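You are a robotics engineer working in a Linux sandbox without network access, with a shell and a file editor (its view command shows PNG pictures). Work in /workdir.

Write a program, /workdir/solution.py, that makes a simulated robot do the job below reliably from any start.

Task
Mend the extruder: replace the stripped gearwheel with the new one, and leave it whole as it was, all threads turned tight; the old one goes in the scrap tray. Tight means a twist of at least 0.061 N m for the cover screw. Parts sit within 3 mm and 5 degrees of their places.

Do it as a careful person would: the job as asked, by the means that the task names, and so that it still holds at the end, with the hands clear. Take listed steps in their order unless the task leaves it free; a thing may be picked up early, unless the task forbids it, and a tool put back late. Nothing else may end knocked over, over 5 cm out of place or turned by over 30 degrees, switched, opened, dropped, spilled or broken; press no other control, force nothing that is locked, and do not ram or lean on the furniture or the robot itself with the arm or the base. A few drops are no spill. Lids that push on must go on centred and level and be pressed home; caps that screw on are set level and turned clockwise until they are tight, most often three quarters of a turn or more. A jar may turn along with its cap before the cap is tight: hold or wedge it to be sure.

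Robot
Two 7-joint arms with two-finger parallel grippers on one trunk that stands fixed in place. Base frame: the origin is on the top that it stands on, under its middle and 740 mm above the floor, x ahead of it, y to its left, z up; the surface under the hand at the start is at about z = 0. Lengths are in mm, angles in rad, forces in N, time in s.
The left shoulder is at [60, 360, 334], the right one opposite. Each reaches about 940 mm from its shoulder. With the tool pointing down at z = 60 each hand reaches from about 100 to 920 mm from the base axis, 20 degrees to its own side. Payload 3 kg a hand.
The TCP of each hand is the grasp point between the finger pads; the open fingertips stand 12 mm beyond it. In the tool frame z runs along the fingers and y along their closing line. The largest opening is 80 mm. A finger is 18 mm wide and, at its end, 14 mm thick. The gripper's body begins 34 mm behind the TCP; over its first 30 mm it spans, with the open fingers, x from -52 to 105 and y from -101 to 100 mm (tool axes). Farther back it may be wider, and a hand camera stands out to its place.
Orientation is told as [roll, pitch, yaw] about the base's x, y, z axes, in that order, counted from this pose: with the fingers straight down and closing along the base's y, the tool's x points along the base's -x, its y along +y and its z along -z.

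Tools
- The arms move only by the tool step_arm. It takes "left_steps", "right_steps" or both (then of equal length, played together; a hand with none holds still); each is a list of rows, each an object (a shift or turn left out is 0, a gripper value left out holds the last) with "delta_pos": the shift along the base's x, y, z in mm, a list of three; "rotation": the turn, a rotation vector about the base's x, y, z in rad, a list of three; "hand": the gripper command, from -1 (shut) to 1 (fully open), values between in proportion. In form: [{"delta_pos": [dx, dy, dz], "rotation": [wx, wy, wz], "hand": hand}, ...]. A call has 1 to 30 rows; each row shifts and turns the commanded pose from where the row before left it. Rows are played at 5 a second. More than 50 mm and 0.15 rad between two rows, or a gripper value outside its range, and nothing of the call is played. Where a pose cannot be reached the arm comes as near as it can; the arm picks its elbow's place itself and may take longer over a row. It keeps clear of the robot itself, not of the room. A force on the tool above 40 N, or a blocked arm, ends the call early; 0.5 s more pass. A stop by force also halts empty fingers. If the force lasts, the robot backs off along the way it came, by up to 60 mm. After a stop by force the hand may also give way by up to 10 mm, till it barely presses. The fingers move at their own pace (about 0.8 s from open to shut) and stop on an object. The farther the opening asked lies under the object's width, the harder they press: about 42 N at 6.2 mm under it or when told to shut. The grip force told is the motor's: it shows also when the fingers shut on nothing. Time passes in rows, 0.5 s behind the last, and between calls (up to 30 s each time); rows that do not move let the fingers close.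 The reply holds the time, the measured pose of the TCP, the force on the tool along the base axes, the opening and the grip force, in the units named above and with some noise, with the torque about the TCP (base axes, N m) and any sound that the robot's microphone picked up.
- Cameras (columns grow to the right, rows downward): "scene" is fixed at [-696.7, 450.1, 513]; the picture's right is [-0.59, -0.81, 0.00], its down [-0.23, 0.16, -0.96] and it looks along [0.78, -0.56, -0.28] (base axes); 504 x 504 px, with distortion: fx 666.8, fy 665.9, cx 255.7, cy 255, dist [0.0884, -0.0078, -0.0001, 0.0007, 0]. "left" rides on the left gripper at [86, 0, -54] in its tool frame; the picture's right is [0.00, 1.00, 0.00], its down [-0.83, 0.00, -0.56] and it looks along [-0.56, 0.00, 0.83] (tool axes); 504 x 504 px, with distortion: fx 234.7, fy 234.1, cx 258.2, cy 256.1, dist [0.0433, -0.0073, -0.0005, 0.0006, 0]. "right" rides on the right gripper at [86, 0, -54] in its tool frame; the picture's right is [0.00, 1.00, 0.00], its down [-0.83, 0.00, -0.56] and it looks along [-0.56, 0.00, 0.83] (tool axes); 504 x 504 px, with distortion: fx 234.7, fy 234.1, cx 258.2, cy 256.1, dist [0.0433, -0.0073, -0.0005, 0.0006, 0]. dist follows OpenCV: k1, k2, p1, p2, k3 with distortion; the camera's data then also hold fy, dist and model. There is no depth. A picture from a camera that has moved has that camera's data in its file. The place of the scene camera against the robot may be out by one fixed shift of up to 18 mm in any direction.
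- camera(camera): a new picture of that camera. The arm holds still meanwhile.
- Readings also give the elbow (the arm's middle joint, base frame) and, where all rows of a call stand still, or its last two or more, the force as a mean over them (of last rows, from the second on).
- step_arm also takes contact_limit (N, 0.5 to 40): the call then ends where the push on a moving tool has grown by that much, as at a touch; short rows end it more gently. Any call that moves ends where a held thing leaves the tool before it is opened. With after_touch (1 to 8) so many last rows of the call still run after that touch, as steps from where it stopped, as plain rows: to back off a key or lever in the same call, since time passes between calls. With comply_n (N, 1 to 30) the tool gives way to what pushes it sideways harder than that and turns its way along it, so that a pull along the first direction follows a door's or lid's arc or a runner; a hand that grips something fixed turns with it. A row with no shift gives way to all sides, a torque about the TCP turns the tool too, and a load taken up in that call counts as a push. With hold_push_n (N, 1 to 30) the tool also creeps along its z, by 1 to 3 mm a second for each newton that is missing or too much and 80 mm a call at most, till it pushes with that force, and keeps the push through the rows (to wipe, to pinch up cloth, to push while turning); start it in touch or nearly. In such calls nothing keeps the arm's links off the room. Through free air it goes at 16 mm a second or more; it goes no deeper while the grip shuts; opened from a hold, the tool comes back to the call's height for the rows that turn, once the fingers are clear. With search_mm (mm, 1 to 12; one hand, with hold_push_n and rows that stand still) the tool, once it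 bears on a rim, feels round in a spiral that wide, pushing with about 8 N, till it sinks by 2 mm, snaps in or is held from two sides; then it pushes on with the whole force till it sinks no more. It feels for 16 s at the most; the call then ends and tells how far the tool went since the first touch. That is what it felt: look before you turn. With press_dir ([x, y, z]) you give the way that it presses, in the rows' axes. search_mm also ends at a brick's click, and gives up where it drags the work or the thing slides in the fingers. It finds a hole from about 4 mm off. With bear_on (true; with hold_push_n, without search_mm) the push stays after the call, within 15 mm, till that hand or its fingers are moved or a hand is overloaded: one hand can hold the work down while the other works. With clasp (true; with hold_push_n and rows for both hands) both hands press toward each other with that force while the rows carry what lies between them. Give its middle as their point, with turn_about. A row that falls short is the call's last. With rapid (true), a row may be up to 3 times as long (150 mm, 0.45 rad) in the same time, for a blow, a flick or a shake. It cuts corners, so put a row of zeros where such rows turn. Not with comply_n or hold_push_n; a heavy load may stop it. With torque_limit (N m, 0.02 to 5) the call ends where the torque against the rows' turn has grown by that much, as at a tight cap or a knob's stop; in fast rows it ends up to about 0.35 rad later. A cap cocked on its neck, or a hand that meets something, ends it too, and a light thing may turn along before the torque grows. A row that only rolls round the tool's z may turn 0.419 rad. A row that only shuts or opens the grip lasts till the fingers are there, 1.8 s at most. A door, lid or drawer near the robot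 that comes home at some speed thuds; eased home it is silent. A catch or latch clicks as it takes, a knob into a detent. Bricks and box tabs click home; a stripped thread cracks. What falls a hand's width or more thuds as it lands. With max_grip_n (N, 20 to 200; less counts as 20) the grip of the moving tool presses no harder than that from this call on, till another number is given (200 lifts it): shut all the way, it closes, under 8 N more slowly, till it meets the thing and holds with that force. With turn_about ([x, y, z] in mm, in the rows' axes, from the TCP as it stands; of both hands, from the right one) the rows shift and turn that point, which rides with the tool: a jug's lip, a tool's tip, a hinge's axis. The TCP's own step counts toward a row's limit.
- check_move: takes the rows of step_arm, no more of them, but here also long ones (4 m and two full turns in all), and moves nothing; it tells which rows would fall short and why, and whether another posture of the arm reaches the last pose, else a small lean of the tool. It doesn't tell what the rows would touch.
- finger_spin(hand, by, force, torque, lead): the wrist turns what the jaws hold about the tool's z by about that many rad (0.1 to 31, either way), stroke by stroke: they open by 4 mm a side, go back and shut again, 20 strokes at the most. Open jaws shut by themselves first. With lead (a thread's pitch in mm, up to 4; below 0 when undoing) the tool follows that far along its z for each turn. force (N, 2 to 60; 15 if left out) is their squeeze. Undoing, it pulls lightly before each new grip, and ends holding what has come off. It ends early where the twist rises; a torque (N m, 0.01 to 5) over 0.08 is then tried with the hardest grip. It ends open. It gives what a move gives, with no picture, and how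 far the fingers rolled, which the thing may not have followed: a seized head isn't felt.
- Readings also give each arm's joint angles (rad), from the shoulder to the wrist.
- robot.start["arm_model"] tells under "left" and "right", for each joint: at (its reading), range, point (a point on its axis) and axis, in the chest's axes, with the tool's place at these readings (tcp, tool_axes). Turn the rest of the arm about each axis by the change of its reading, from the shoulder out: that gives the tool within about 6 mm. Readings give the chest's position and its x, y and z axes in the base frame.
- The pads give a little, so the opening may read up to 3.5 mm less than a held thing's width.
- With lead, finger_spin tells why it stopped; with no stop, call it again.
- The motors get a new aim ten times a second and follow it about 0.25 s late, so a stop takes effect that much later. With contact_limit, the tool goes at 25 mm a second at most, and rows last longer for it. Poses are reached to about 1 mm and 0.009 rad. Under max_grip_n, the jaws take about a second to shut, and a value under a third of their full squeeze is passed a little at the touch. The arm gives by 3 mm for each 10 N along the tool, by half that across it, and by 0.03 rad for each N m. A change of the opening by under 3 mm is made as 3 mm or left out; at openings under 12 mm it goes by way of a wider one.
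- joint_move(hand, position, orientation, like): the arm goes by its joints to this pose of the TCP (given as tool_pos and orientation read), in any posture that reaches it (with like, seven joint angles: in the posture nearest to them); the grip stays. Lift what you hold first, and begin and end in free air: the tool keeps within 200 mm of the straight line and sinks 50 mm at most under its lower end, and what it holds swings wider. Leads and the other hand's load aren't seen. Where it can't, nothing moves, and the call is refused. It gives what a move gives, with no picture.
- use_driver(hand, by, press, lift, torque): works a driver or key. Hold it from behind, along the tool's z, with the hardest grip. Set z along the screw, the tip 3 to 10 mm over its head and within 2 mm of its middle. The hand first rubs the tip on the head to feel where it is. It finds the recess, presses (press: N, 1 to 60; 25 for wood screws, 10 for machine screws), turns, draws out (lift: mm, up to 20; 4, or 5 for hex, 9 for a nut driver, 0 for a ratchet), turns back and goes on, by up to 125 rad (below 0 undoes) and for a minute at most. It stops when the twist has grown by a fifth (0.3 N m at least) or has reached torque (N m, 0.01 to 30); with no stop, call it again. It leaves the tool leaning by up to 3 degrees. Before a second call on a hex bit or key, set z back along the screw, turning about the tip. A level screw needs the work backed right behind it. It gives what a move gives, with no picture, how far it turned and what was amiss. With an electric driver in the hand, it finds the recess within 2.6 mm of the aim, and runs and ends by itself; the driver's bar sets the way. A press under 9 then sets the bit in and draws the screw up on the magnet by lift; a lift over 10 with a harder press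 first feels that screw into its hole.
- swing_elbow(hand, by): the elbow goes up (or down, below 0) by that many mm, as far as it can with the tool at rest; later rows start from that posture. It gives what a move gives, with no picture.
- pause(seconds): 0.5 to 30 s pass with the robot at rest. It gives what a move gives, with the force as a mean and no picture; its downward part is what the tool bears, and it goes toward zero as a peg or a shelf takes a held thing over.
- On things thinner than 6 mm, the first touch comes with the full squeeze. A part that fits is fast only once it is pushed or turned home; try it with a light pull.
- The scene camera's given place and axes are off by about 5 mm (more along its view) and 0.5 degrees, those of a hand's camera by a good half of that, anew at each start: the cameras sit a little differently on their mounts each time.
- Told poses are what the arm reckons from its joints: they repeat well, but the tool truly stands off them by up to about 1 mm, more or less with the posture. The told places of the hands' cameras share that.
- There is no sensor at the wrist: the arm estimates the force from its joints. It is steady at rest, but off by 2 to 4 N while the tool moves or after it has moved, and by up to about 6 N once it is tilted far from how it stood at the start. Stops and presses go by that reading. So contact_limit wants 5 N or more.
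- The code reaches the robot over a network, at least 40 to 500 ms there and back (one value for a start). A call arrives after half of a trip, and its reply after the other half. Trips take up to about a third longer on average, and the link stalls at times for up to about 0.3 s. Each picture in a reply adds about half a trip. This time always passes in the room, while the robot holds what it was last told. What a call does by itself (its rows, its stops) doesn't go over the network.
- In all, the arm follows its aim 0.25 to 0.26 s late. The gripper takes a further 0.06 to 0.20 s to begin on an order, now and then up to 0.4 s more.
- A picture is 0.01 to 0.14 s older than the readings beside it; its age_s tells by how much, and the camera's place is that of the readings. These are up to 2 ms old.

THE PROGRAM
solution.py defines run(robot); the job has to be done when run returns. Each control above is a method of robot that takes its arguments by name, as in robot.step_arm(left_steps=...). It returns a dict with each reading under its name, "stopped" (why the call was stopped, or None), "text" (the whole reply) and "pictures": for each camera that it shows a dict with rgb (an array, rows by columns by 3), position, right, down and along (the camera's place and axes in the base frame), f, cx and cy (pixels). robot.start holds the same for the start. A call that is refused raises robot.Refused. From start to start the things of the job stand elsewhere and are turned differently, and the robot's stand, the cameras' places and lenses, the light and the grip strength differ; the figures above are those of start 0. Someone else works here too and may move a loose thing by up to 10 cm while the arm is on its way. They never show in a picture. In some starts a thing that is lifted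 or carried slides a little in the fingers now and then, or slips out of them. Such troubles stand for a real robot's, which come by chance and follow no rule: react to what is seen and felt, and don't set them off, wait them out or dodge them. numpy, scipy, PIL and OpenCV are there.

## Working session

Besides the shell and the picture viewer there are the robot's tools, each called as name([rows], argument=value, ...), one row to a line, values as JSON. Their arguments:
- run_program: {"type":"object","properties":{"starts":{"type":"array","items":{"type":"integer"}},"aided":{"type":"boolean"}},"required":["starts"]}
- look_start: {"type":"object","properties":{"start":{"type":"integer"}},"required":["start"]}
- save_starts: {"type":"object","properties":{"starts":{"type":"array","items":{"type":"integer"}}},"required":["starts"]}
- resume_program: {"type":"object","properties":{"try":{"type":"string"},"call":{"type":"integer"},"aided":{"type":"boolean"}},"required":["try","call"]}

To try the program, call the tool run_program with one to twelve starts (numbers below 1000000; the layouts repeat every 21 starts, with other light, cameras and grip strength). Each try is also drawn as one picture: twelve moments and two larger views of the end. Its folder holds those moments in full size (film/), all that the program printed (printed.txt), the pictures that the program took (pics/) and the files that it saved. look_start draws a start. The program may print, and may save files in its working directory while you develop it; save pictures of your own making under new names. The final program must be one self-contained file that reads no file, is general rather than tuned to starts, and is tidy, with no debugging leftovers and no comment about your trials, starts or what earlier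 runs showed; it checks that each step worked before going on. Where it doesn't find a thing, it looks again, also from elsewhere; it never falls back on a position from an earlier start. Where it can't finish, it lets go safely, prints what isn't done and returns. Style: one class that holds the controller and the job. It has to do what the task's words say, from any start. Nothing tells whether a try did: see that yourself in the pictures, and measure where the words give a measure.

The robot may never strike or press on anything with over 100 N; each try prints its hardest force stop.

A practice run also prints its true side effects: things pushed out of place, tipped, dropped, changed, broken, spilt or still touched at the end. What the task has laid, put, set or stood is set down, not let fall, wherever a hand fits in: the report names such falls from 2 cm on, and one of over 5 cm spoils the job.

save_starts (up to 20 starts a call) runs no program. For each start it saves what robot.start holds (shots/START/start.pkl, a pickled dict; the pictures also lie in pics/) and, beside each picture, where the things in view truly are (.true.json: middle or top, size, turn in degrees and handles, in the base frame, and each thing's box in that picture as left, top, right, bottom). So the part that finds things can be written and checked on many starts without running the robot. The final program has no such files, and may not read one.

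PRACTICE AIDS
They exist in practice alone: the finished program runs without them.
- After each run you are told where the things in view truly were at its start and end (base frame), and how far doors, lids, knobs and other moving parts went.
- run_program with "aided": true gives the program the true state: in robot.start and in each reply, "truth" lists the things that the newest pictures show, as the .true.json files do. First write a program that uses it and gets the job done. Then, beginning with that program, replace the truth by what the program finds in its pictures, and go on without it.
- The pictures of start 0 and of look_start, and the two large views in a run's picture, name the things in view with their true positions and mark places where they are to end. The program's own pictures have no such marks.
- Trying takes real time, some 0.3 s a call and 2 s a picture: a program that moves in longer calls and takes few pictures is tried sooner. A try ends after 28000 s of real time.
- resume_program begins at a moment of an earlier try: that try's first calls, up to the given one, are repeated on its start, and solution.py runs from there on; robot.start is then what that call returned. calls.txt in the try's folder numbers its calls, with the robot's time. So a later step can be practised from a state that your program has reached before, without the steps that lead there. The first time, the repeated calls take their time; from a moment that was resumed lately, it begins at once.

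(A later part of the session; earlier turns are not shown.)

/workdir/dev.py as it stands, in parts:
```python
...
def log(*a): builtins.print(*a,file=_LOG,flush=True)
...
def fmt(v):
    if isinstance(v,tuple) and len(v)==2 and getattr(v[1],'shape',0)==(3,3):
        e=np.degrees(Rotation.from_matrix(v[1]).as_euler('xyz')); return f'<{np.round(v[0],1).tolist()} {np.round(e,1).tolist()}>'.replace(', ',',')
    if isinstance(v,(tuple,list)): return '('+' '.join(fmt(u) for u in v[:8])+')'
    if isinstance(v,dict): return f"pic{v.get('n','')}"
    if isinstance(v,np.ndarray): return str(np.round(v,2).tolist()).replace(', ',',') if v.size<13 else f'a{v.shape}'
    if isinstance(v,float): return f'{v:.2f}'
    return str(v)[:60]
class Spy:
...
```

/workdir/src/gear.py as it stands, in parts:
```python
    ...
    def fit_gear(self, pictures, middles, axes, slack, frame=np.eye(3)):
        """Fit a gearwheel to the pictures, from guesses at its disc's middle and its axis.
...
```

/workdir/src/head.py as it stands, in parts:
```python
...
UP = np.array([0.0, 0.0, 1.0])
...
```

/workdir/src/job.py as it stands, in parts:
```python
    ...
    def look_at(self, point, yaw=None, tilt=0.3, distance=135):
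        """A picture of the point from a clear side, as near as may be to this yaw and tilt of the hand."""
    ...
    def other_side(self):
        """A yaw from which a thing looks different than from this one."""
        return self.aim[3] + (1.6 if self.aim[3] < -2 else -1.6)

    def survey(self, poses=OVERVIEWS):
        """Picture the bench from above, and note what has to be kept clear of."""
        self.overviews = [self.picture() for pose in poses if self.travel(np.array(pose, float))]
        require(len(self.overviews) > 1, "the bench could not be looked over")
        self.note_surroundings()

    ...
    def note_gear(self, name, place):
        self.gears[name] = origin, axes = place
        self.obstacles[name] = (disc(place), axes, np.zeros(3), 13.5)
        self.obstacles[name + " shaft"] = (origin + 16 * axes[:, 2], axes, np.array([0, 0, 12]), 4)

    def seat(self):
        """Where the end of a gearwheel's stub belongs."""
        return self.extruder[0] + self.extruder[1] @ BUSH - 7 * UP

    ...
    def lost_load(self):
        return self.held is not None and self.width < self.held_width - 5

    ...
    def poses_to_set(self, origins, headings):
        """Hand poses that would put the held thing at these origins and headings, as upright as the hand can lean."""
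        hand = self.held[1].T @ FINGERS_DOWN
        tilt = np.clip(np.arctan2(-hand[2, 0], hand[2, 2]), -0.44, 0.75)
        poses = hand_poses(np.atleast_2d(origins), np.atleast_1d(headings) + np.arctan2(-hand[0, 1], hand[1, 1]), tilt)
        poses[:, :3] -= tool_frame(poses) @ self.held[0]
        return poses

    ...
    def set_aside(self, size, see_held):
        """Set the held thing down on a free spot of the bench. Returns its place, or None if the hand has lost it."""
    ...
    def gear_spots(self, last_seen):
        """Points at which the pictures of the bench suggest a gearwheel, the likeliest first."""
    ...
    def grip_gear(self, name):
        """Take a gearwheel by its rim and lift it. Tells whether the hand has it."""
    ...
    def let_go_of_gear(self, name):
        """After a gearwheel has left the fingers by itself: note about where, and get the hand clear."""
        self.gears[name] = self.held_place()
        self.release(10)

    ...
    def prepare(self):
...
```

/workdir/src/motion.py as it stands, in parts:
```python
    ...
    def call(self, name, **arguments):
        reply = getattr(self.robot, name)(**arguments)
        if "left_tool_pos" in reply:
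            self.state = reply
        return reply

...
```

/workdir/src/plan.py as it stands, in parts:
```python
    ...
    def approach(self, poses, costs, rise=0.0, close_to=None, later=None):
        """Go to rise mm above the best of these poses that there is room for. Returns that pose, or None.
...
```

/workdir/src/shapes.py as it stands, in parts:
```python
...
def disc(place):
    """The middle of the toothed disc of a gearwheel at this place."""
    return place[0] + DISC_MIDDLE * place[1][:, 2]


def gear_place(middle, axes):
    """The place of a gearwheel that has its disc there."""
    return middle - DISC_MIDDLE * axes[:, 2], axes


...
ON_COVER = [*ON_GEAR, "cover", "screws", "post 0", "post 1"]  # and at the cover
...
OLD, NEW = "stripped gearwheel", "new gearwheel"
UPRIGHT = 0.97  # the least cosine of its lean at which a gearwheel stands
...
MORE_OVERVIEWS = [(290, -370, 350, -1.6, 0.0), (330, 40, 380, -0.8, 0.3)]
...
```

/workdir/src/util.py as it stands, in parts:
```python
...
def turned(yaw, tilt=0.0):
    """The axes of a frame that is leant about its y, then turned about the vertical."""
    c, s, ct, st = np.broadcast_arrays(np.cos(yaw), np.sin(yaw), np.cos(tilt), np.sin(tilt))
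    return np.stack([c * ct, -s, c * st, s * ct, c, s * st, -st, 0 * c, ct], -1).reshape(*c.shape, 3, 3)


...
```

```bash
cd /workdir && cat src/init.py src/util.py && cat build.sh && sed -n 280,330p src/job.py
```

```text
class ExtruderRepair:
    def __init__(self, robot):
        self.robot = robot
        self.state = robot.start
        self.random = np.random.default_rng(0)
        self.aim = np.zeros(5)
        self.aim, self.aim_frame = self.measured(), self.measured_frame()
        self.opening = self.last_opening = 80.0
        self.load = NO_POINTS  # points on what the hand holds, in the tool frame
        self.obstacles = {}  # name: (centre, axes, half sizes, rounding)
        self.refused = []  # hand poses that the arm would not take
        self.failed = []  # hand poses at which a grip came to nothing
        self.body_points = np.vstack([box_surface(box, 12) for box in HAND_BOXES])
        self.finger_points = np.vstack([box_surface(box, 9) for box in FINGER_BOXES])
        self.balance = None  # gains that take the colour cast out of the pictures
        self.mount = np.zeros(6)  # the camera's shift and turn from where it is told to be
        self.mount_slack = MOUNT_SLACK
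        self.held = None  # the place of what the hand holds, in the tool frame
        self.held_width = 0.0
        self.held_points = NO_POINTS
        self.overviews = self.first_overviews = self.gear_pictures = []
        self.gears = {}  # name: the place where it was last
        self.gripped = self.first_sight = None  # how a gearwheel sat and showed as the fingers shut on it
        self.across = 1  # the cover's axis along which the fingers closed to take it off
        self.lifts = np.zeros(2)  # how far each screw stands above its seat
        self.extruder = self.home = self.tray = self.cover = None


def wrap(angle):
    return (angle + np.pi) % (2 * np.pi) - np.pi


def length(vectors):
    return np.sqrt((np.asarray(vectors) ** 2).sum(-1))


def unit(vectors):
    return vectors / np.maximum(length(vectors), 1e-9)[..., None]


def grid(*ranges):
    return np.stack(np.meshgrid(*ranges, indexing="ij"), -1).reshape(-1, len(ranges))


def turned(yaw, tilt=0.0):
    """The axes of a frame that is leant about its y, then turned about the vertical."""
    c, s, ct, st = np.broadcast_arrays(np.cos(yaw), np.sin(yaw), np.cos(tilt), np.sin(tilt))
    return np.stack([c * ct, -s, c * st, s * ct, c, s * st, -st, 0 * c, ct], -1).reshape(*c.shape, 3, 3)


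def heading(axes):
    return np.arctan2(axes[1, 0], axes[0, 0])


def tool_frame(pose):
    return turned(pose[..., 3], pose[..., 4]) @ FINGERS_DOWN


def raised(pose, height):
    return pose + np.array([0, 0, height, 0, 0])


def between(start, end, spacing):
    """Hand poses along the straight line, without its start."""
    count = int(length((end - start) * POSE_SCALE) / spacing) + 1
    return start + (end - start) * np.arange(1, count + 1)[:, None] / count


def box_surface(box, spacing):
    points = grid(*[np.linspace(a, b, int(np.ceil((b - a) / spacing)) + 1) for a, b in np.reshape(box, (3, 2))])
    return points[((points == points.min(0)) | (points == points.max(0))).any(1)]


def box_distance(points, half):
    beyond = np.abs(points) - half
    return length(np.maximum(beyond, 0)) + np.minimum(beyond.max(-1), 0)


def segment_distance(points, start, end):
    along = np.clip((points - start) @ (end - start) / length(end - start) ** 2, 0, 1)
    return length(points - start - along[..., None] * (end - start))


def sample(image, pixels):
    """The image's values at a two-dimensional array of pixel places; zero outside it."""
    return cv2.remap(image, np.clip(pixels, -9, 2000).astype(np.float32), None, cv2.INTER_LINEAR)


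def blurred(image, sigma):
    return cv2.GaussianBlur(np.float32(image), (0, 0), sigma)


def tint(image, colour):
    """How strongly each pixel leans to the colour, whatever its brightness."""
    image = blurred(image, 0.8)
    return image @ np.float32(colour) / (image.mean(2) + 10)


def colourfulness(image, sigma):
    return np.ptp(blurred(image, sigma), axis=2) / (image.mean(2) + 15)


def log_shade(image):
    return np.log(image.mean(2) + 15)


def mean_where(maps, shown):
    return (maps * shown).sum(0) / np.maximum(shown.sum(0), 1)


def hand_poses(points, yaws, tilts):
    """Hand poses, with each yaw brought into the range in which the wrist works."""
    return np.c_[points, (yaws + 5.5) % (2 * np.pi) - 5.5, tilts + 0 * yaws]


def finger_depth(tilt):
    """How far the fingers' lowest corner lies under the TCP."""
    return 12 * np.cos(tilt) + 9 * np.abs(np.sin(tilt))


def overtilt(tilt):
    """What speaks against a grip that will call for this tilt of the hand later."""
    return 25 * (np.abs(tilt - 0.15) - 0.45).clip(0)


def require(condition, trouble):
    if not condition:
        raise RuntimeError(trouble)
#!/bin/bash
# build.sh [extra files]: assembles solution.py
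cd /workdir; F=""
for n in head util shapes init motion plan vision survey gear job tail; do [ -f src/$n.py ] && F="$F src/$n.py"; done
cat $F "$@" > solution.py; python3 -m py_compile solution.py && wc -l solution.py

    def turn_screw(self, index, turns):
        """Turn a screw with the fingers, stroke by stroke; turns above zero undo it.

        Tells whether, having been done up, it then stood a test of its twist.
        """
        first, last = self.hover_over_screw(index, 1 if turns > 0 else -1)
        strokes = int(np.ceil(2 * np.pi * turns / (last[3] - first[3])))
        last[3] = first[3] + 2 * np.pi * turns / strokes
        heights = self.lifts[index] + PITCH * turns * np.arange(strokes + 1) / strokes
        starts, ends = heights.clip(0, SCREW_TRAVEL), heights[1:].clip(0, SCREW_TRAVEL + 1)
        plan = [(start, end, {}) for start, end in zip(starts, ends)]
        why = None
        if turns < 0 and self.lifts[index] < SEATED:
            plan += [(0, 0, {"torque_limit": TEST_TWIST})] * 3
        self.move(raised(first, 14), step=5)
        if self.lower(raised(first, heights[0])) < 2:
            for start, end, test in plan:
                self.move(raised(first, start), step=52)
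                if not 4.5 < self.grip(0) < 10:
                    break
                why = self.move(raised(last, end), step=26 if test else 52, **test)
                self.grip(SCREW_OPENING)
                self.lifts[index] = min(end, SCREW_TRAVEL)
                if why:
                    break
        self.release(first[2] + 22 - self.aim[2])
        return "torque" in (why or "")

    def undo_screws(self):
        for index in (0, 1):
            for _ in range(4):
                self.turn_screw(index, (SCREW_TRAVEL - self.lifts[index]) / PITCH + 2)
                self.see_screws()
                if self.lifts[index] == SCREW_TRAVEL:
                    break
            else:
                raise RuntimeError("a cover screw did not come undone")

    def tighten_screws(self):
        """Run both screws down, then turn on till the fingers slip on their heads, and test the twist."""
        for index in (0, 1):
            for _ in range(4):
                self.turn_screw(index, -self.lifts[index] / PITCH - 1)
                self.see_screws()
                if self.lifts[index] < SEATED:
                    break
            else:
                raise RuntimeError("a cover screw did not go down")
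        tight = [any(self.turn_screw(index, -self.lifts[index] / PITCH - 1) for _ in range(3)) for index in (1, 0)]
        self.see_screws()
```

```bash
cd /workdir && cat > x5.py <<'EOF'
# harness: drop the new gear, record looks with the true pose, recover with the truth's help
class Drop(Dev):
    frac=None
    def play(self,poses,**o):
        if self.frac is not None and self.held is not None and inspect.stack()[1].function=='travel':
            k=max(1,int(self.frac*len(poses))); self.frac=None
            super().play(poses[:k])
            self.call('step_arm',left_steps=[{'hand':(self.width+6)/40-1},{},{}]); self.call('step_arm',left_steps=[{'hand':-1}])
            log('DROP from',self.aim,self.width)
            return 'slipped'
        return super().play(poses,**o)
def gtruth(pics):
    for p in pics[::-1]:
        for t in p['truth']:
            if t['name']=='gearwheel': return t
def true_place(x,pics,t):
    h=np.arange(0,2*np.pi,0.1); ax=turned(h,np.radians(t['tilt'])+0*h)[:,:,2]
    return x.fit_gear(pics,np.array(t['centre'])-4.5*ax,ax,[.7,.7,.7,.03,.03,.03])
def run(robot):
    global GEAR_HINT
    x=Drop(Spy(robot)); rs=np.random.default_rng(int(abs(robot.start['left_tool_pos'][1])*10+robot.start['left_gripper_width']*10)); cases=[]
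    GEAR_HINT=0.3
    try:
        x.prepare(); x.survey(); x.first_overviews=x.overviews; first=[p['n'] for p in x.overviews]
        x.note_gear(NEW,(np.r_[x.gear_spots(None)[0][:2],0],np.eye(3)))
        drops=0
        for n in range(16):
            last=disc(x.gears[NEW])
            if n: x.survey()
            t=gtruth(x.overviews)
            if t is None:
                x.survey(MORE_OVERVIEWS); t=gtruth(x.overviews)
            over=[p['n'] for p in x.overviews]
            point=np.array(t['centre'])*[1,1,0]+np.r_[rs.normal(0,5,2),max(11,t['centre'][2]-5)]
            x.note_gear(NEW,gear_place(point,np.eye(3)))
            pics=[]
            for k in range(3 if t['tilt']>10 else 1):
                side=(None,x.other_side(),rs.uniform(-4.6,0.4))[k]
                pics+=[x.look_at(point,side,0.6),x.look_at(point,tilt=-0.1)]
            t=gtruth(pics) or t
            place,score=true_place(x,pics,t); log('CASE',t['centre'],t['tilt'],fmt(place),score)
            x.note_gear(NEW,place); x.gear_pictures=pics
            upright=place[1][2,2]>UPRIGHT; before=x.pics
            got=x.grip_gear(NEW)
            cases.append(dict(first=first,over=over,last=last,point=point,pics=[p['n'] for p in pics],grip=list(range(before+1,x.pics+1)),truth=t,place=place,score=score,got=got,obstacles=dict(x.obstacles),extruder=x.extruder))
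            pickle.dump(cases,open('cases.pkl','wb'))
            if not got: continue
            if upright:
                drops+=1
                if drops>5: break
                x.frac=rs.uniform(0.15,0.85); hs=np.arange(0,6.2,0.1); poses=x.poses_to_set(np.tile(x.seat()+45*UP,(len(hs),1)),hs)
                x.approach(poses,np.abs(poses[:,3]+np.pi/2),10,ON_COVER); x.frac=None
            if x.lost_load() or (place:=x.set_aside((50,50),x.see_held_gear)) is None: x.let_go_of_gear(NEW)
            else: x.note_gear(NEW,place)
    except Exception: log(traceback.format_exc())
    log('END',x.robot.n,x.robot.t)
EOF
./build.sh dev.py x5.py
```

```text
1827 solution.py
```

run_program(starts=[104,106,110,113,116,119], aided=true)

```text
start 104: the program ran to its end; ended at 367 s after 161 calls; force stops 0; side effects: ex gear is still touched; picture: runs/049_start104/film.png
truly, at the start (base frame, mm): extruder cover middle [203.0, -155.0, 70.0], turned -90.0 degrees; cover screw middle [203.0, -128.0, 75.0], turned -90.0 degrees; cover screw middle [203.0, -182.0, 75.0], turned -90.0 degrees; stripped gearwheel middle [203.0, -160.0, 62.0], turned -90.0 degrees; scrap top [198.0, -5.0, 4.0], turned -90.0 degrees; red hex driver middle [242.0, -349.0, 78.0], turned -89.0 degrees; extruder leaflet middle [416.0, -192.0, 133.0], turned -85.0 degrees; purple knob middle [175.0, -501.0, 10.0], turned -75.0 degrees; brown mailer left lid wing middle [226.0, -602.0, 2.0], turned to 0.0 degrees (shut 90.0, open 0.0); tool stand middle [208.0, -304.0, 23.0], turned -89.0 degrees; mailer leaflet middle [504.0, -710.0, 133.0], turned -90.0 degrees; brown mailer tuck flap middle [310.0, -710.0, 2.0], turned to -0.0 degrees (shut 90.0, open 0.0);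 brown mailer lid middle [224.0, -710.0, 2.0], turned to -0.0 degrees (shut 90.0, open 0.0); brown mailer back wall middle [136.0, -710.0, 2.0], turned to -0.0 degrees (shut 90.0, open 0.0); brown mailer left outer wall middle [45.0, -582.0, 2.0], turned to 0.0 degrees (shut 90.0, open 0.0); extruder body middle [203.0, -155.0, 37.0], turned -90.0 degrees
truly, at the end (base frame, mm): gearwheel middle [57.0, -219.0, 41.0], turned -105.0 degrees; extruder cover middle [205.0, -151.0, 70.0], turned -90.0 degrees; cover screw middle [205.0, -124.0, 75.0], turned -90.0 degrees; cover screw middle [206.0, -178.0, 75.0], turned -90.0 degrees; stripped gearwheel middle [205.0, -156.0, 62.0], turned -90.0 degrees; scrap top [198.0, -5.0, 4.0], turned -90.0 degrees; extruder body middle [205.0, -151.0, 37.0], turned -90.0 degrees; tool stand middle [208.0, -304.0, 23.0], turned -89.0 degrees; scrap tray middle [198.0, -5.0, 13.0], turned -90.0 degrees; extruder leaflet middle [416.0, -192.0, 133.0], turned -85.0 degrees; brown mailer right inner wall middle [45.0, -902.0, 2.0], turned to 0.0 degrees (shut 90.0, open 0.0); brown mailer left outer wall middle [45.0, -582.0, 2.0], turned to 0.0 degrees (shut 90.0, open 0.0); brown mailer right wall top middle [45.0, -870.0, 2.0], turned to 0.0 degrees (shut 90.0, open 0.0); blue pulley middle [175.0, -918.0, 10.0], turned -90.0 degrees; brown mailer left back ear middle [134.0, -588.0, 2.0], turned to 0.0 degrees (shut 90.0, open 0.0); brown mailer right outer wall middle [45.0, -838.0, 2.0], turned to 0.0 degrees (shut 90.0, open 0.0)
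truly, parts that move: brown mailer left lid wing turns from 90 (shut) to 0 (open) degrees: 0 at the start, 0 to 0 on the way, 0 at the end; brown mailer tuck flap turns from 90 (shut) to 0 (open) degrees: -0 at the start, -0 to -0 on the way, -0 at the end; brown mailer lid turns from 90 (shut) to 0 (open) degrees: -0 at the start, -0 to -0 on the way, -0 at the end; brown mailer back wall turns from 90 (shut) to 0 (open) degrees: -0 at the start, -0 to -0 on the way, -0 at the end; brown mailer left outer wall turns from 90 (shut) to 0 (open) degrees: 0 at the start, 0 to 0 on the way, 0 at the end; light switch rocker turns from -7 (shut) to 7 (open) degrees: 7 at the start, 7 to 7 on the way, 7 at the end; brown mailer left inner wall turns from 90 (shut) to 0 (open) degrees: 0 at the start, 0 to 0 on the way, 0 at the end; brown mailer left wall top turns from 90 (shut) to 0 (open) degrees: 0 at the start, 0 to 0 on the way, 0 at the end

start 106: the program ran to its end; ended at 628 s after 342 calls; force stops 0; side effects: ex gear is still touched; picture: runs/049_start106/film.png
truly, at the start (base frame, mm): gearwheel middle [337.0, -282.0, 16.0], turned -37.0 degrees; extruder cover middle [253.0, -155.0, 70.0], turned -90.0 degrees; cover screw middle [253.0, -128.0, 75.0], turned -90.0 degrees; cover screw middle [253.0, -182.0, 75.0], turned -90.0 degrees; stripped gearwheel middle [253.0, -160.0, 62.0], turned -90.0 degrees; scrap top [248.0, -5.0, 4.0], turned -90.0 degrees; red hex driver middle [237.0, -366.0, 78.0], turned -105.0 degrees; purple knob middle [225.0, -501.0, 10.0], turned -75.0 degrees; brown mailer left lid wing middle [276.0, -602.0, 2.0], turned to 0.0 degrees (shut 90.0, open 0.0); mailer leaflet middle [554.0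, -710.0, 133.0], turned -90.0 degrees; brown mailer left back ear middle [184.0, -588.0, 2.0], turned to 0.0 degrees (shut 90.0, open 0.0); extruder leaflet middle [476.0, -183.0, 133.0], turned -88.0 degrees; brown mailer tuck flap middle [360.0, -710.0, 2.0], turned to -0.0 degrees (shut 90.0, open 0.0); tool stand middle [217.0, -313.0, 23.0], turned -105.0 degrees; blue hex driver middle [363.0, 140.0, 83.0], turned -90.0 degrees; brown mailer lid middle [275.0, -710.0, 2.0], turned to -0.0 degrees (shut 90.0, open 0.0)
truly, at the end (base frame, mm): gearwheel middle [111.0, -178.0, 40.0], turned -118.0 degrees; extruder cover middle [253.0, -155.0, 70.0], turned -90.0 degrees; cover screw middle [253.0, -128.0, 75.0], turned -90.0 degrees; stripped gearwheel middle [253.0, -160.0, 62.0], turned -90.0 degrees; scrap top [248.0, -5.0, 4.0], turned -90.0 degrees; extruder body middle [253.0, -155.0, 37.0], turned -90.0 degrees; tool stand middle [217.0, -313.0, 23.0], turned -105.0 degrees; scrap tray middle [248.0, -5.0, 13.0], turned -90.0 degrees; purple knob middle [225.0, -501.0, 10.0], turned -75.0 degrees; extruder leaflet middle [476.0, -183.0, 133.0], turned -88.0 degrees; fan grille middle [258.0, 155.0, 16.0], turned -90.0 degrees; brown mailer right inner wall middle [95.0, -902.0, 2.0], turned to 0.0 degrees (shut 90.0, open 0.0); brown mailer right wall top middle [95.0, -870.0, 2.0], turned to 0.0 degrees (shut 90.0, open 0.0); brown mailer right outer wall middle [95.0, -837.0, 2.0], turned to 0.0 degrees (shut 90.0, open 0.0); brown mailer right front ear middle [6.0, -832.0, 2.0], turned to -0.0 degrees (shut 90.0, open 0.0); blue pulley middle [225.0, -918.0, 10.0], turned -90.0 degrees
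truly, parts that move: brown mailer left lid wing turns from 90 (shut) to 0 (open) degrees: 0 at the start, 0 to 0 on the way, 0 at the end; brown mailer left back ear turns from 90 (shut) to 0 (open) degrees: 0 at the start, 0 to 0 on the way, 0 at the end; brown mailer tuck flap turns from 90 (shut) to 0 (open) degrees: -0 at the start, -0 to -0 on the way, -0 at the end; brown mailer lid turns from 90 (shut) to 0 (open) degrees: -0 at the start, -0 to -0 on the way, -0 at the end; light switch rocker turns from -7 (shut) to 7 (open) degrees: 7 at the start, 7 to 7 on the way, 7 at the end; brown mailer left inner wall turns from 90 (shut) to 0 (open) degrees: 0 at the start, 0 to 0 on the way, 0 at the end; brown mailer left wall top turns from 90 (shut) to 0 (open) degrees: 0 at the start, 0 to 0 on the way, 0 at the end; brown mailer right inner wall turns from 90 (shut) to 0 (open) degrees: 0 at the start, 0 to 0 on the way, 0 at the end

start 110: the program ran to its end; ended at 624 s after 512 calls; force stops 0; side effects: none; picture: runs/049_start110/film.png
truly, at the start (base frame, mm): gearwheel middle [149.0, -101.0, 16.0], turned 83.0 degrees; extruder cover middle [253.0, -205.0, 70.0], turned -90.0 degrees; scrap top [248.0, -55.0, 4.0], turned -90.0 degrees; extruder leaflet middle [443.0, -240.0, 133.0], turned -97.0 degrees; purple knob middle [225.0, -551.0, 10.0], turned -75.0 degrees; tool stand middle [210.0, -368.0, 23.0], turned -115.0 degrees; brown mailer left lid wing middle [276.0, -652.0, 2.0], turned to 0.0 degrees (shut 90.0, open 0.0); blue hex driver middle [363.0, 90.0, 83.0], turned -90.0 degrees; extruder body middle [253.0, -205.0, 37.0], turned -90.0 degrees; mailer leaflet middle [554.0, -760.0, 133.0], turned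 -90.0 degrees; brown mailer tuck flap middle [360.0, -760.0, 2.0], turned to -0.0 degrees (shut 90.0, open 0.0); brown mailer lid middle [275.0, -760.0, 2.0], turned to -0.0 degrees (shut 90.0, open 0.0)
truly, at the end (base frame, mm): gearwheel middle [112.0, -294.0, 14.0], turned 147.0 degrees; extruder cover middle [253.0, -205.0, 70.0], turned -90.0 degrees; stripped gearwheel middle [253.0, -210.0, 62.0], turned -90.0 degrees; extruder body middle [253.0, -205.0, 37.0], turned -90.0 degrees; tool stand middle [210.0, -368.0, 23.0], turned -115.0 degrees; red hex driver middle [220.0, -423.0, 78.0], turned -115.0 degrees; scrap tray middle [248.0, -55.0, 13.0], turned -90.0 degrees; extruder leaflet middle [443.0, -240.0, 133.0], turned -97.0 degrees; purple knob middle [225.0, -551.0, 10.0], turned -75.0 degrees; brown mailer left inner wall middle [95.0, -568.0, 2.0], turned to 0.0 degrees (shut 90.0, open 0.0); brown mailer right inner wall middle [95.0, -952.0, 2.0], turned to 0.0 degrees (shut 90.0, open 0.0); brown mailer right wall top middle [95.0, -920.0, 2.0], turned to 0.0 degrees (shut 90.0, open 0.0); brown mailer right outer wall middle [95.0, -887.0, 2.0], turned to 0.0 degrees (shut 90.0, open 0.0); brown mailer right front ear middle [6.0, -882.0, 2.0], turned to -0.0 degrees (shut 90.0, open 0.0); fan grille middle [258.0, 105.0, 16.0], turned -90.0 degrees; brown mailer left wall top middle [95.0, -600.0, 2.0], turned to 0.0 degrees (shut 90.0, open 0.0)
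truly, parts that move: brown mailer left lid wing turns from 90 (shut) to 0 (open) degrees: 0 at the start, 0 to 0 on the way, 0 at the end; brown mailer tuck flap turns from 90 (shut) to 0 (open) degrees: -0 at the start, -0 to -0 on the way, -0 at the end; brown mailer lid turns from 90 (shut) to 0 (open) degrees: -0 at the start, -0 to -0 on the way, -0 at the end; brown mailer left inner wall turns from 90 (shut) to 0 (open) degrees: 0 at the start, 0 to 0 on the way, 0 at the end; brown mailer left wall top turns from 90 (shut) to 0 (open) degrees: 0 at the start, 0 to 0 on the way, 0 at the end; brown mailer front wall turns from 90 (shut) to 0 (open) degrees: 0 at the start, 0 to 0 on the way, 0 at the end; brown mailer back wall turns from 90 (shut) to 0 (open) degrees: -0 at the start, -0 to -0 on the way, -0 at the end; brown mailer right inner wall turns from 90 (shut) to 0 (open) degrees: 0 at the start, 0 to 0 on the way, 0 at the end

start 113: the program ran to its end; ended at 792 s after 319 calls; force stops 1, the hardest at 40 N; side effects: none; picture: runs/049_start113/film.png
truly, at the start (base frame, mm): gearwheel middle [319.0, -366.0, 16.0], turned -69.0 degrees; extruder cover middle [253.0, -205.0, 70.0], turned -90.0 degrees; cover screw middle [253.0, -178.0, 75.0], turned -90.0 degrees; cover screw middle [253.0, -232.0, 75.0], turned -90.0 degrees; stripped gearwheel middle [253.0, -210.0, 62.0], turned -90.0 degrees; scrap top [248.0, -55.0, 4.0], turned -90.0 degrees; extruder leaflet middle [471.0, -216.0, 133.0], turned -89.0 degrees; red hex driver middle [247.0, -417.0, 78.0], turned -77.0 degrees; blue hex driver middle [363.0, 90.0, 83.0], turned -90.0 degrees; tool stand middle [204.0, -380.0, 23.0], turned -77.0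 degrees; purple knob middle [225.0, -551.0, 10.0], turned -75.0 degrees; brown mailer left lid wing middle [276.0, -652.0, 2.0], turned to 0.0 degrees (shut 90.0, open 0.0); extruder body middle [253.0, -205.0, 37.0], turned -90.0 degrees; scrap tray middle [248.0, -55.0, 13.0], turned -90.0 degrees; mailer leaflet middle [554.0, -760.0, 133.0], turned -90.0 degrees
truly, at the end (base frame, mm): extruder cover middle [253.0, -205.0, 70.0], turned -90.0 degrees; cover screw middle [253.0, -232.0, 75.0], turned -90.0 degrees; stripped gearwheel middle [253.0, -210.0, 62.0], turned -90.0 degrees; extruder body middle [253.0, -205.0, 37.0], turned -90.0 degrees; tool stand middle [204.0, -380.0, 23.0], turned -77.0 degrees; red hex driver middle [247.0, -417.0, 78.0], turned -77.0 degrees; brown mailer right inner wall middle [95.0, -952.0, 2.0], turned to 0.0 degrees (shut 90.0, open 0.0); brown mailer right wall top middle [95.0, -920.0, 2.0], turned to 0.0 degrees (shut 90.0, open 0.0); brown mailer right outer wall middle [95.0, -887.0, 2.0], turned to 0.0 degrees (shut 90.0, open 0.0); brown mailer right front ear middle [6.0, -882.0, 2.0], turned to -0.0 degrees (shut 90.0, open 0.0); blue pulley middle [225.0, -968.0, 10.0], turned -90.0 degrees; brown mailer right back ear middle [185.0, -882.0, 2.0], turned to 0.0 degrees (shut 90.0, open 0.0); extruder leaflet middle [471.0, -216.0, 133.0], turned -89.0 degrees; brown mailer front wall middle [5.0, -760.0, 2.0], turned to 0.0 degrees (shut 90.0, open 0.0); brown mailer middle [95.0, -760.0, 2.0], turned -90.0 degrees; brown mailer left inner wall middle [95.0, -568.0, 2.0], turned to 0.0 degrees (shut 90.0, open 0.0)
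truly, parts that move: brown mailer left lid wing turns from 90 (shut) to 0 (open) degrees: 0 at the start, 0 to 0 on the way, 0 at the end; brown mailer left inner wall turns from 90 (shut) to 0 (open) degrees: 0 at the start, 0 to 0 on the way, 0 at the end; brown mailer left back ear turns from 90 (shut) to 0 (open) degrees: 0 at the start, 0 to 0 on the way, 0 at the end; brown mailer left wall top turns from 90 (shut) to 0 (open) degrees: 0 at the start, 0 to 0 on the way, 0 at the end; brown mailer lid turns from 90 (shut) to 0 (open) degrees: -0 at the start, -0 to -0 on the way, -0 at the end; brown mailer tuck flap turns from 90 (shut) to 0 (open) degrees: -0 at the start, -0 to -0 on the way, -0 at the end; brown mailer left outer wall turns from 90 (shut) to 0 (open) degrees: 0 at the start, 0 to 0 on the way, 0 at the end; brown mailer front wall turns from 90 (shut) to 0 (open) degrees: 0 at the start, 0 to 0 on the way, 0 at the end

start 116: the program ran to its end; ended at 876 s after 528 calls; force stops 0; side effects: ex gear is still touched; picture: runs/049_start116/film.png
truly, at the start (base frame, mm): gearwheel middle [279.0, -309.0, 16.0], turned 27.0 degrees; extruder cover middle [253.0, -205.0, 70.0], turned -90.0 degrees; cover screw middle [253.0, -178.0, 75.0], turned -90.0 degrees; cover screw middle [253.0, -232.0, 75.0], turned -90.0 degrees; scrap top [248.0, -55.0, 4.0], turned -90.0 degrees; red hex driver middle [237.0, -438.0, 78.0], turned -87.0 degrees; extruder leaflet middle [475.0, -199.0, 133.0], turned -96.0 degrees; brown mailer left lid wing middle [276.0, -652.0, 2.0], turned to 0.0 degrees (shut 90.0, open 0.0); purple knob middle [225.0, -551.0, 10.0], turned -75.0 degrees; mailer leaflet middle [554.0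, -760.0, 133.0], turned -90.0 degrees; blue hex driver middle [363.0, 90.0, 83.0], turned -90.0 degrees; brown mailer tuck flap middle [360.0, -760.0, 2.0], turned to -0.0 degrees (shut 90.0, open 0.0); brown mailer left back ear middle [184.0, -638.0, 2.0], turned to 0.0 degrees (shut 90.0, open 0.0); tool stand middle [201.0, -394.0, 23.0], turned -87.0 degrees; brown mailer lid middle [275.0, -760.0, 2.0], turned to -0.0 degrees (shut 90.0, open 0.0); brown mailer back wall middle [186.0, -760.0, 2.0], turned to -0.0 degrees (shut 90.0, open 0.0)
truly, at the end (base frame, mm): gearwheel middle [145.0, -86.0, 44.0], turned -95.0 degrees; scrap tray middle [248.0, -55.0, 13.0], turned -90.0 degrees; blue hex driver middle [363.0, 90.0, 83.0], turned -90.0 degrees; extruder leaflet middle [475.0, -199.0, 133.0], turned -96.0 degrees; brown mailer right inner wall middle [95.0, -952.0, 2.0], turned to 0.0 degrees (shut 90.0, open 0.0); brown mailer right wall top middle [95.0, -920.0, 2.0], turned to 0.0 degrees (shut 90.0, open 0.0); brown mailer right outer wall middle [95.0, -887.0, 2.0], turned to 0.0 degrees (shut 90.0, open 0.0); brown mailer right front ear middle [6.0, -882.0, 2.0], turned to -0.0 degrees (shut 90.0, open 0.0); blue pulley middle [225.0, -968.0, 10.0], turned -90.0 degrees; brown mailer right back ear middle [185.0, -882.0, 2.0], turned to 0.0 degrees (shut 90.0, open 0.0); brown mailer front wall middle [5.0, -760.0, 2.0], turned to 0.0 degrees (shut 90.0, open 0.0); brown mailer middle [95.0, -760.0, 2.0], turned -90.0 degrees; brown mailer right lid wing middle [276.0, -868.0, 2.0], turned to 0.0 degrees (shut 90.0, open 0.0); brown mailer back wall middle [186.0, -760.0, 2.0], turned to -0.0 degrees (shut 90.0, open 0.0)
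truly, parts that move: brown mailer left lid wing turns from 90 (shut) to 0 (open) degrees: 0 at the start, 0 to 0 on the way, 0 at the end; brown mailer tuck flap turns from 90 (shut) to 0 (open) degrees: -0 at the start, -0 to -0 on the way, -0 at the end; brown mailer left back ear turns from 90 (shut) to 0 (open) degrees: 0 at the start, 0 to 0 on the way, 0 at the end; brown mailer lid turns from 90 (shut) to 0 (open) degrees: -0 at the start, -0 to -0 on the way, -0 at the end; brown mailer back wall turns from 90 (shut) to 0 (open) degrees: -0 at the start, -0 to -0 on the way, -0 at the end; brown mailer left inner wall turns from 90 (shut) to 0 (open) degrees: 0 at the start, 0 to 0 on the way, 0 at the end; brown mailer left wall top turns from 90 (shut) to 0 (open) degrees: 0 at the start, 0 to 0 on the way, 0 at the end; brown mailer left outer wall turns from 90 (shut) to 0 (open) degrees: 0 at the start, 0 to 0 on the way, 0 at the end

start 119: the program ran to its end; ended at 474 s after 294 calls; force stops 0; side effects: ex gear is still touched; picture: runs/049_start119/film.png
truly, at the start (base frame, mm): gearwheel middle [283.0, -363.0, 20.0], turned -114.0 degrees; extruder cover middle [253.0, -205.0, 70.0], turned -90.0 degrees; scrap top [248.0, -55.0, 4.0], turned -90.0 degrees; red hex driver middle [248.0, -417.0, 78.0], turned -109.0 degrees; extruder leaflet middle [499.0, -216.0, 133.0], turned -101.0 degrees; blue hex driver middle [363.0, 90.0, 83.0], turned -90.0 degrees; mailer leaflet middle [554.0, -760.0, 133.0], turned -90.0 degrees; brown mailer left lid wing middle [276.0, -652.0, 2.0], turned to 0.0 degrees (shut 90.0, open 0.0); tool stand middle [231.0, -363.0, 23.0], turned -109.0 degrees; light switch rocker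 middle [734.0, -750.0, 453.0], turned to 7.0 degrees (shut -7.0, open 7.0); brown mailer tuck flap middle [360.0, -760.0, 2.0], turned to -0.0 degrees (shut 90.0, open 0.0); print head leaflet middle [532.0, 335.0, 133.0], turned -90.0 degrees
truly, at the end (base frame, mm): gearwheel middle [149.0, -144.0, 39.0], turned 117.0 degrees; scrap top [248.0, -55.0, 4.0], turned -90.0 degrees; extruder body middle [253.0, -205.0, 37.0], turned -90.0 degrees; scrap tray middle [248.0, -55.0, 13.0], turned -90.0 degrees; tool stand middle [231.0, -363.0, 23.0], turned -109.0 degrees; fan grille middle [258.0, 105.0, 16.0], turned -90.0 degrees; red hex driver middle [248.0, -417.0, 78.0], turned -109.0 degrees; extruder leaflet middle [499.0, -216.0, 133.0], turned -101.0 degrees; brown mailer right inner wall middle [95.0, -952.0, 2.0], turned to 0.0 degrees (shut 90.0, open 0.0); front cowl middle [345.0, 205.0, 15.0], turned -90.0 degrees; brown mailer right wall top middle [95.0, -920.0, 2.0], turned to 0.0 degrees (shut 90.0, open 0.0); brown mailer right front ear middle [6.0, -882.0, 2.0], turned to -0.0 degrees (shut 90.0, open 0.0); brown mailer right outer wall middle [95.0, -887.0, 2.0], turned to 0.0 degrees (shut 90.0, open 0.0); purple knob middle [225.0, -551.0, 10.0], turned -75.0 degrees; blue pulley middle [225.0, -968.0, 10.0], turned -90.0 degrees; brown mailer right back ear middle [185.0, -882.0, 2.0], turned to 0.0 degrees (shut 90.0, open 0.0)
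truly, parts that move: brown mailer left lid wing turns from 90 (shut) to 0 (open) degrees: 0 at the start, 0 to 0 on the way, 0 at the end; light switch rocker turns from -7 (shut) to 7 (open) degrees: 7 at the start, 7 to 7 on the way, 7 at the end; brown mailer tuck flap turns from 90 (shut) to 0 (open) degrees: -0 at the start, -0 to -0 on the way, -0 at the end; brown mailer left inner wall turns from 90 (shut) to 0 (open) degrees: 0 at the start, 0 to 0 on the way, 0 at the end; brown mailer left wall top turns from 90 (shut) to 0 (open) degrees: 0 at the start, 0 to 0 on the way, 0 at the end; brown mailer left back ear turns from 90 (shut) to 0 (open) degrees: 0 at the start, 0 to 0 on the way, 0 at the end; brown mailer left front ear turns from 90 (shut) to 0 (open) degrees: -0 at the start, -0 to -0 on the way, -0 at the end; brown mailer lid turns from 90 (shut) to 0 (open) degrees: -0 at the start, -0 to -0 on the way, -0 at the end
```

```bash
cd /workdir; for s in 104 106 110 113 116 119; do echo == $s; grep -E 'CASE|DROP|grip_gear =|set_aside =|Traceback|Error|force on the tool' runs/049_start$s/log.txt | grep -v touch | sed -E 's/ +/ /g; s/cpu [0-9]+//' | cut -c1-150 | tr '\n' ';' | sed 's/CASE/\nCASE/g'; echo; done
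```

```text
== 104

CASE [98.0, -106.0, 16.0] 0 <[98.0,-105.8,1.3] [0.0,2.8,-35.8]> 1.104186312585322;DROP from [ 148.02 -120.7 114.35 -1.27 0.26] 0.0;
CASE [20.0, -133.0, 11.0] 120 <[24.5,-145.4,18.7] [180.0,60.2,-71.1]> 0.41492519223348695;Traceback (most recent call last):; raise RuntimeError(trouble);RuntimeError: there is no free place to set it down;
== 106

CASE [337.0, -282.0, 16.0] 0 <[336.8,-281.4,-0.2] [-0.0,0.7,5.6]> 1.967559942475912;DROP from [ 266.76 -179.12 122.13 -1.38 -0. ] 0.0;
CASE [267.0, -179.0, 94.0] 0 <[265.9,-179.3,77.7] [0.0,1.5,-8.4]> 2.052284759324656;DROP from [ 262.27 -172.68 131.36 -0.8 0. ] 0.0;
CASE [262.0, -173.0, 94.0] 0 <[262.0,-172.6,78.1] [0.0,1.4,-46.9]> 1.9940017081670944;DROP from [ 256.34 -164.64 126.54 -2.64 0. ] 0.0;
CASE [257.0, -164.0, 94.0] 0 <[256.5,-163.6,77.9] [0.0,2.0,-31.0]> 1.8942421944917904;DROP from [ 253.96 -160.6 123.75 -2.09 -0. ] 0.0;
CASE [246.0, -161.0, 92.0] 31 <[254.2,-159.1,79.1] [0.0,31.6,-169.8]> 1.6425915972847391;
CASE [161.0, -43.0, 14.0] 36 <[166.2,-35.1,2.2] [0.0,36.4,-124.0]> 1.3926968063908551;
CASE [109.0, -88.0, 16.0] 0 <[109.4,-88.3,1.0] [0.0,2.1,-135.9]> 2.1764608802133827;DROP from [123.1 -96.86 122.98 -4.05 -0.4 ] 0.0;
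CASE [104.0, -109.0, 14.0] 36 <[112.1,-103.8,1.7] [0.0,35.4,-145.8]> 1.7963505198267053;
CASE [110.0, -178.0, 16.0] 0 <[110.2,-178.0,0.4] [-0.0,1.1,-25.1]> 2.343015208170957;
== 110

CASE [149.0, -101.0, 16.0] 0 <[148.3,-101.0,0.3] [0.0,1.2,60.2]> 2.0197787653767962;DROP from [ 184.26 -138.18 122.58 -3.57 -0.2 ] 0.0;
CASE [112.0, -294.0, 14.0] 36 <[115.8,-285.8,2.1] [0.0,35.1,-115.3]> 0.7182851090025705;
CASE [112.0, -294.0, 14.0] 36 <[115.3,-286.0,1.7] [0.0,37.0,-109.5]> 0.41795983441906276;
CASE [112.0, -294.0, 14.0] 36 <[115.7,-285.5,2.6] [0.0,36.2,-114.0]> 0.5900245764668014;
CASE [112.0, -294.0, 14.0] 36 <[116.0,-285.6,2.3] [0.0,36.3,-114.8]> 0.47416642694768835;
CASE [112.0, -294.0, 14.0] 36 <[106.4,-286.5,0.8] [0.0,35.9,-50.2]> 0.3013739743298955;
CASE [112.0, -294.0, 14.0] 36 <[115.0,-285.4,2.2] [-0.0,37.0,-115.0]> 0.37245158465028144;
CASE [112.0, -294.0, 14.0] 36 <[116.1,-285.9,1.6] [0.0,36.5,-119.2]> 0.5242398663579291;
CASE [112.0, -294.0, 14.0] 36 <[115.6,-285.4,2.4] [0.0,35.7,-113.4]> 0.6691229514730649;
CASE [112.0, -294.0, 14.0] 36 <[115.5,-285.6,2.2] [0.0,37.0,-112.3]> 0.3544044659139734;
CASE [112.0, -294.0, 14.0] 36 <[104.8,-287.8,1.4] [0.0,37.1,-39.8]> 0.5182280108234428;
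CASE [112.0, -294.0, 14.0] 36 <[115.6,-285.5,2.6] [0.0,36.4,-113.5]> 0.6526045614376658;
CASE [112.0, -294.0, 14.0] 36 <[115.4,-286.2,2.2] [0.0,38.2,-112.9]> 0.5677670758238264;
CASE [112.0, -294.0, 14.0] 36 <[115.5,-285.7,2.4] [0.0,37.3,-115.3]> 0.4580216969842108;
CASE [112.0, -294.0, 14.0] 36 <[105.2,-288.0,1.6] [0.0,37.5,-38.4]> 0.38588245983364516;
CASE [112.0, -294.0, 14.0] 36 <[115.1,-285.5,2.7] [0.0,36.6,-111.0]> 0.7471425581377095;
== 113

CASE [319.0, -366.0, 16.0] 0 <[319.2,-366.2,0.4] [0.0,0.7,175.5]> 1.8553985618202524;DROP from [ 319.02 -366.3 137.33 -0.2 -0. ] 0.0;
CASE [289.0, -340.0, 11.0] 120 <[298.9,-348.8,19.1] [-180.0,60.6,-42.9]> 1.4481389280032044;
CASE [124.0, -141.0, 11.0] 120 <[137.5,-138.3,18.7] [180.0,61.2,13.8]> 1.5590810255396497;
CASE [14.0, -137.0, 11.0] 120 <[27.4,-133.4,18.6] [180.0,60.4,15.6]> 1.0929735819018307; ! call 317 t=790.8 step_arm {'stopped': 'stopped in row 18 (left hand): the force on the tool passed its limit at 40 N (the readings are from after t;Traceback (most recent call last):;
== 116

CASE [279.0, -309.0, 16.0] 0 <[279.2,-308.1,0.6] [0.0,0.8,-158.5]> 1.6307987998921278;DROP from [ 256.69 -223.45 129.61 -1.96 -0. ] 0.0;
CASE [257.0, -224.0, 94.0] 0 <[256.4,-223.4,78.3] [-0.0,1.2,-11.8]> 2.070929026378474;DROP from [ 253.58 -211.53 123.75 -2.09 0.01] 0.0;
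CASE [250.0, -202.0, 92.0] 31 <[253.0,-209.7,78.6] [0.0,31.2,113.0]> 1.5631086437306505;
CASE [195.0, 17.0, 14.0] 36 <[190.6,9.8,2.0] [0.0,34.9,61.0]> 0.6770036684899912;
CASE [205.0, 29.0, 14.0] 36 <[198.7,22.7,1.9] [-0.0,35.3,47.8]> 1.411271999608443;
CASE [159.0, -53.0, 16.0] 0 <[157.9,-52.3,-0.4] [0.0,1.0,-32.0]> 1.7226209478797458;DROP from [177.59 -83.4 122.57 -3.2 -0.2 ] 0.0;
CASE [193.0, -108.0, 14.0] 36 <[187.1,-100.7,1.6] [-0.0,35.7,-51.6]> 1.2475169674312416;
CASE [146.0, -107.0, 14.0] 36 <[140.9,-114.1,2.0] [0.0,35.9,52.8]> 1.8541062337572842;
CASE [158.0, -41.0, 16.0] 0 <[157.7,-40.8,-0.1] [0.0,1.5,-46.9]> 1.7941525986117504;
CASE [158.0, -41.0, 16.0] 0 <[158.1,-41.4,-0.0] [-0.0,0.9,98.0]> 1.700015056945812;DROP from [ 195.18 -105.67 122.55 -2.82 -0.2 ] 0.0;
CASE [61.0, -137.0, 11.0] 120 <[75.5,-134.8,18.8] [180.0,61.3,7.9]> 1.2956361200391366;
CASE [146.0, -11.0, 11.0] 120 <[147.4,-24.2,18.8] [-180.0,60.5,-86.1]> 0.9855993098689143;Traceback (most recent call last):; raise RuntimeError(trouble);RuntimeError: there is no free place to set it down;
== 119

CASE [283.0, -363.0, 20.0] 0 <[283.2,-363.4,5.0] [0.0,0.8,110.4]> 1.9123820119031865;DROP from [ 283.62 -363.13 138.28 0.3 0.1 ] 0.0;
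CASE [282.0, -354.0, 18.0] 36 <[282.8,-363.1,5.9] [0.0,34.8,96.1]> 1.624383276419758;
CASE [143.0, -90.0, 16.0] 0 <[142.3,-90.6,0.1] [0.0,0.8,76.5]> 1.986626522384539;DROP from [ 242.22 -197.3 121.95 -1.77 -0.21] 0.0;
CASE [241.0, -198.0, 94.0] 0 <[240.6,-198.2,77.7] [0.0,1.2,-20.5]> 1.9661550539406574;DROP from [ 243.22 -200.47 133.79 -4.15 -0. ] 0.0;
CASE [244.0, -200.0, 94.0] 0 <[243.3,-200.8,77.9] [-0.0,1.2,12.0]> 2.0998978846832146;DROP from [ 247.26 -204.25 130.6 -3.46 -0. ] 0.0;
CASE [247.0, -204.0, 94.0] 0 <[246.3,-204.6,77.8] [0.0,0.8,21.7]> 2.058587259487166;DROP from [ 251.13 -208.54 125.78 -2.5 -0. ] 0.0;
CASE [260.0, -214.0, 92.0] 31 <[253.1,-209.5,78.5] [0.0,30.5,-32.5]> 1.8078296978632078;
CASE [150.0, -144.0, 16.0] 0 <[149.4,-144.2,0.1] [-0.0,0.5,62.2]> 2.371304405374759;
```

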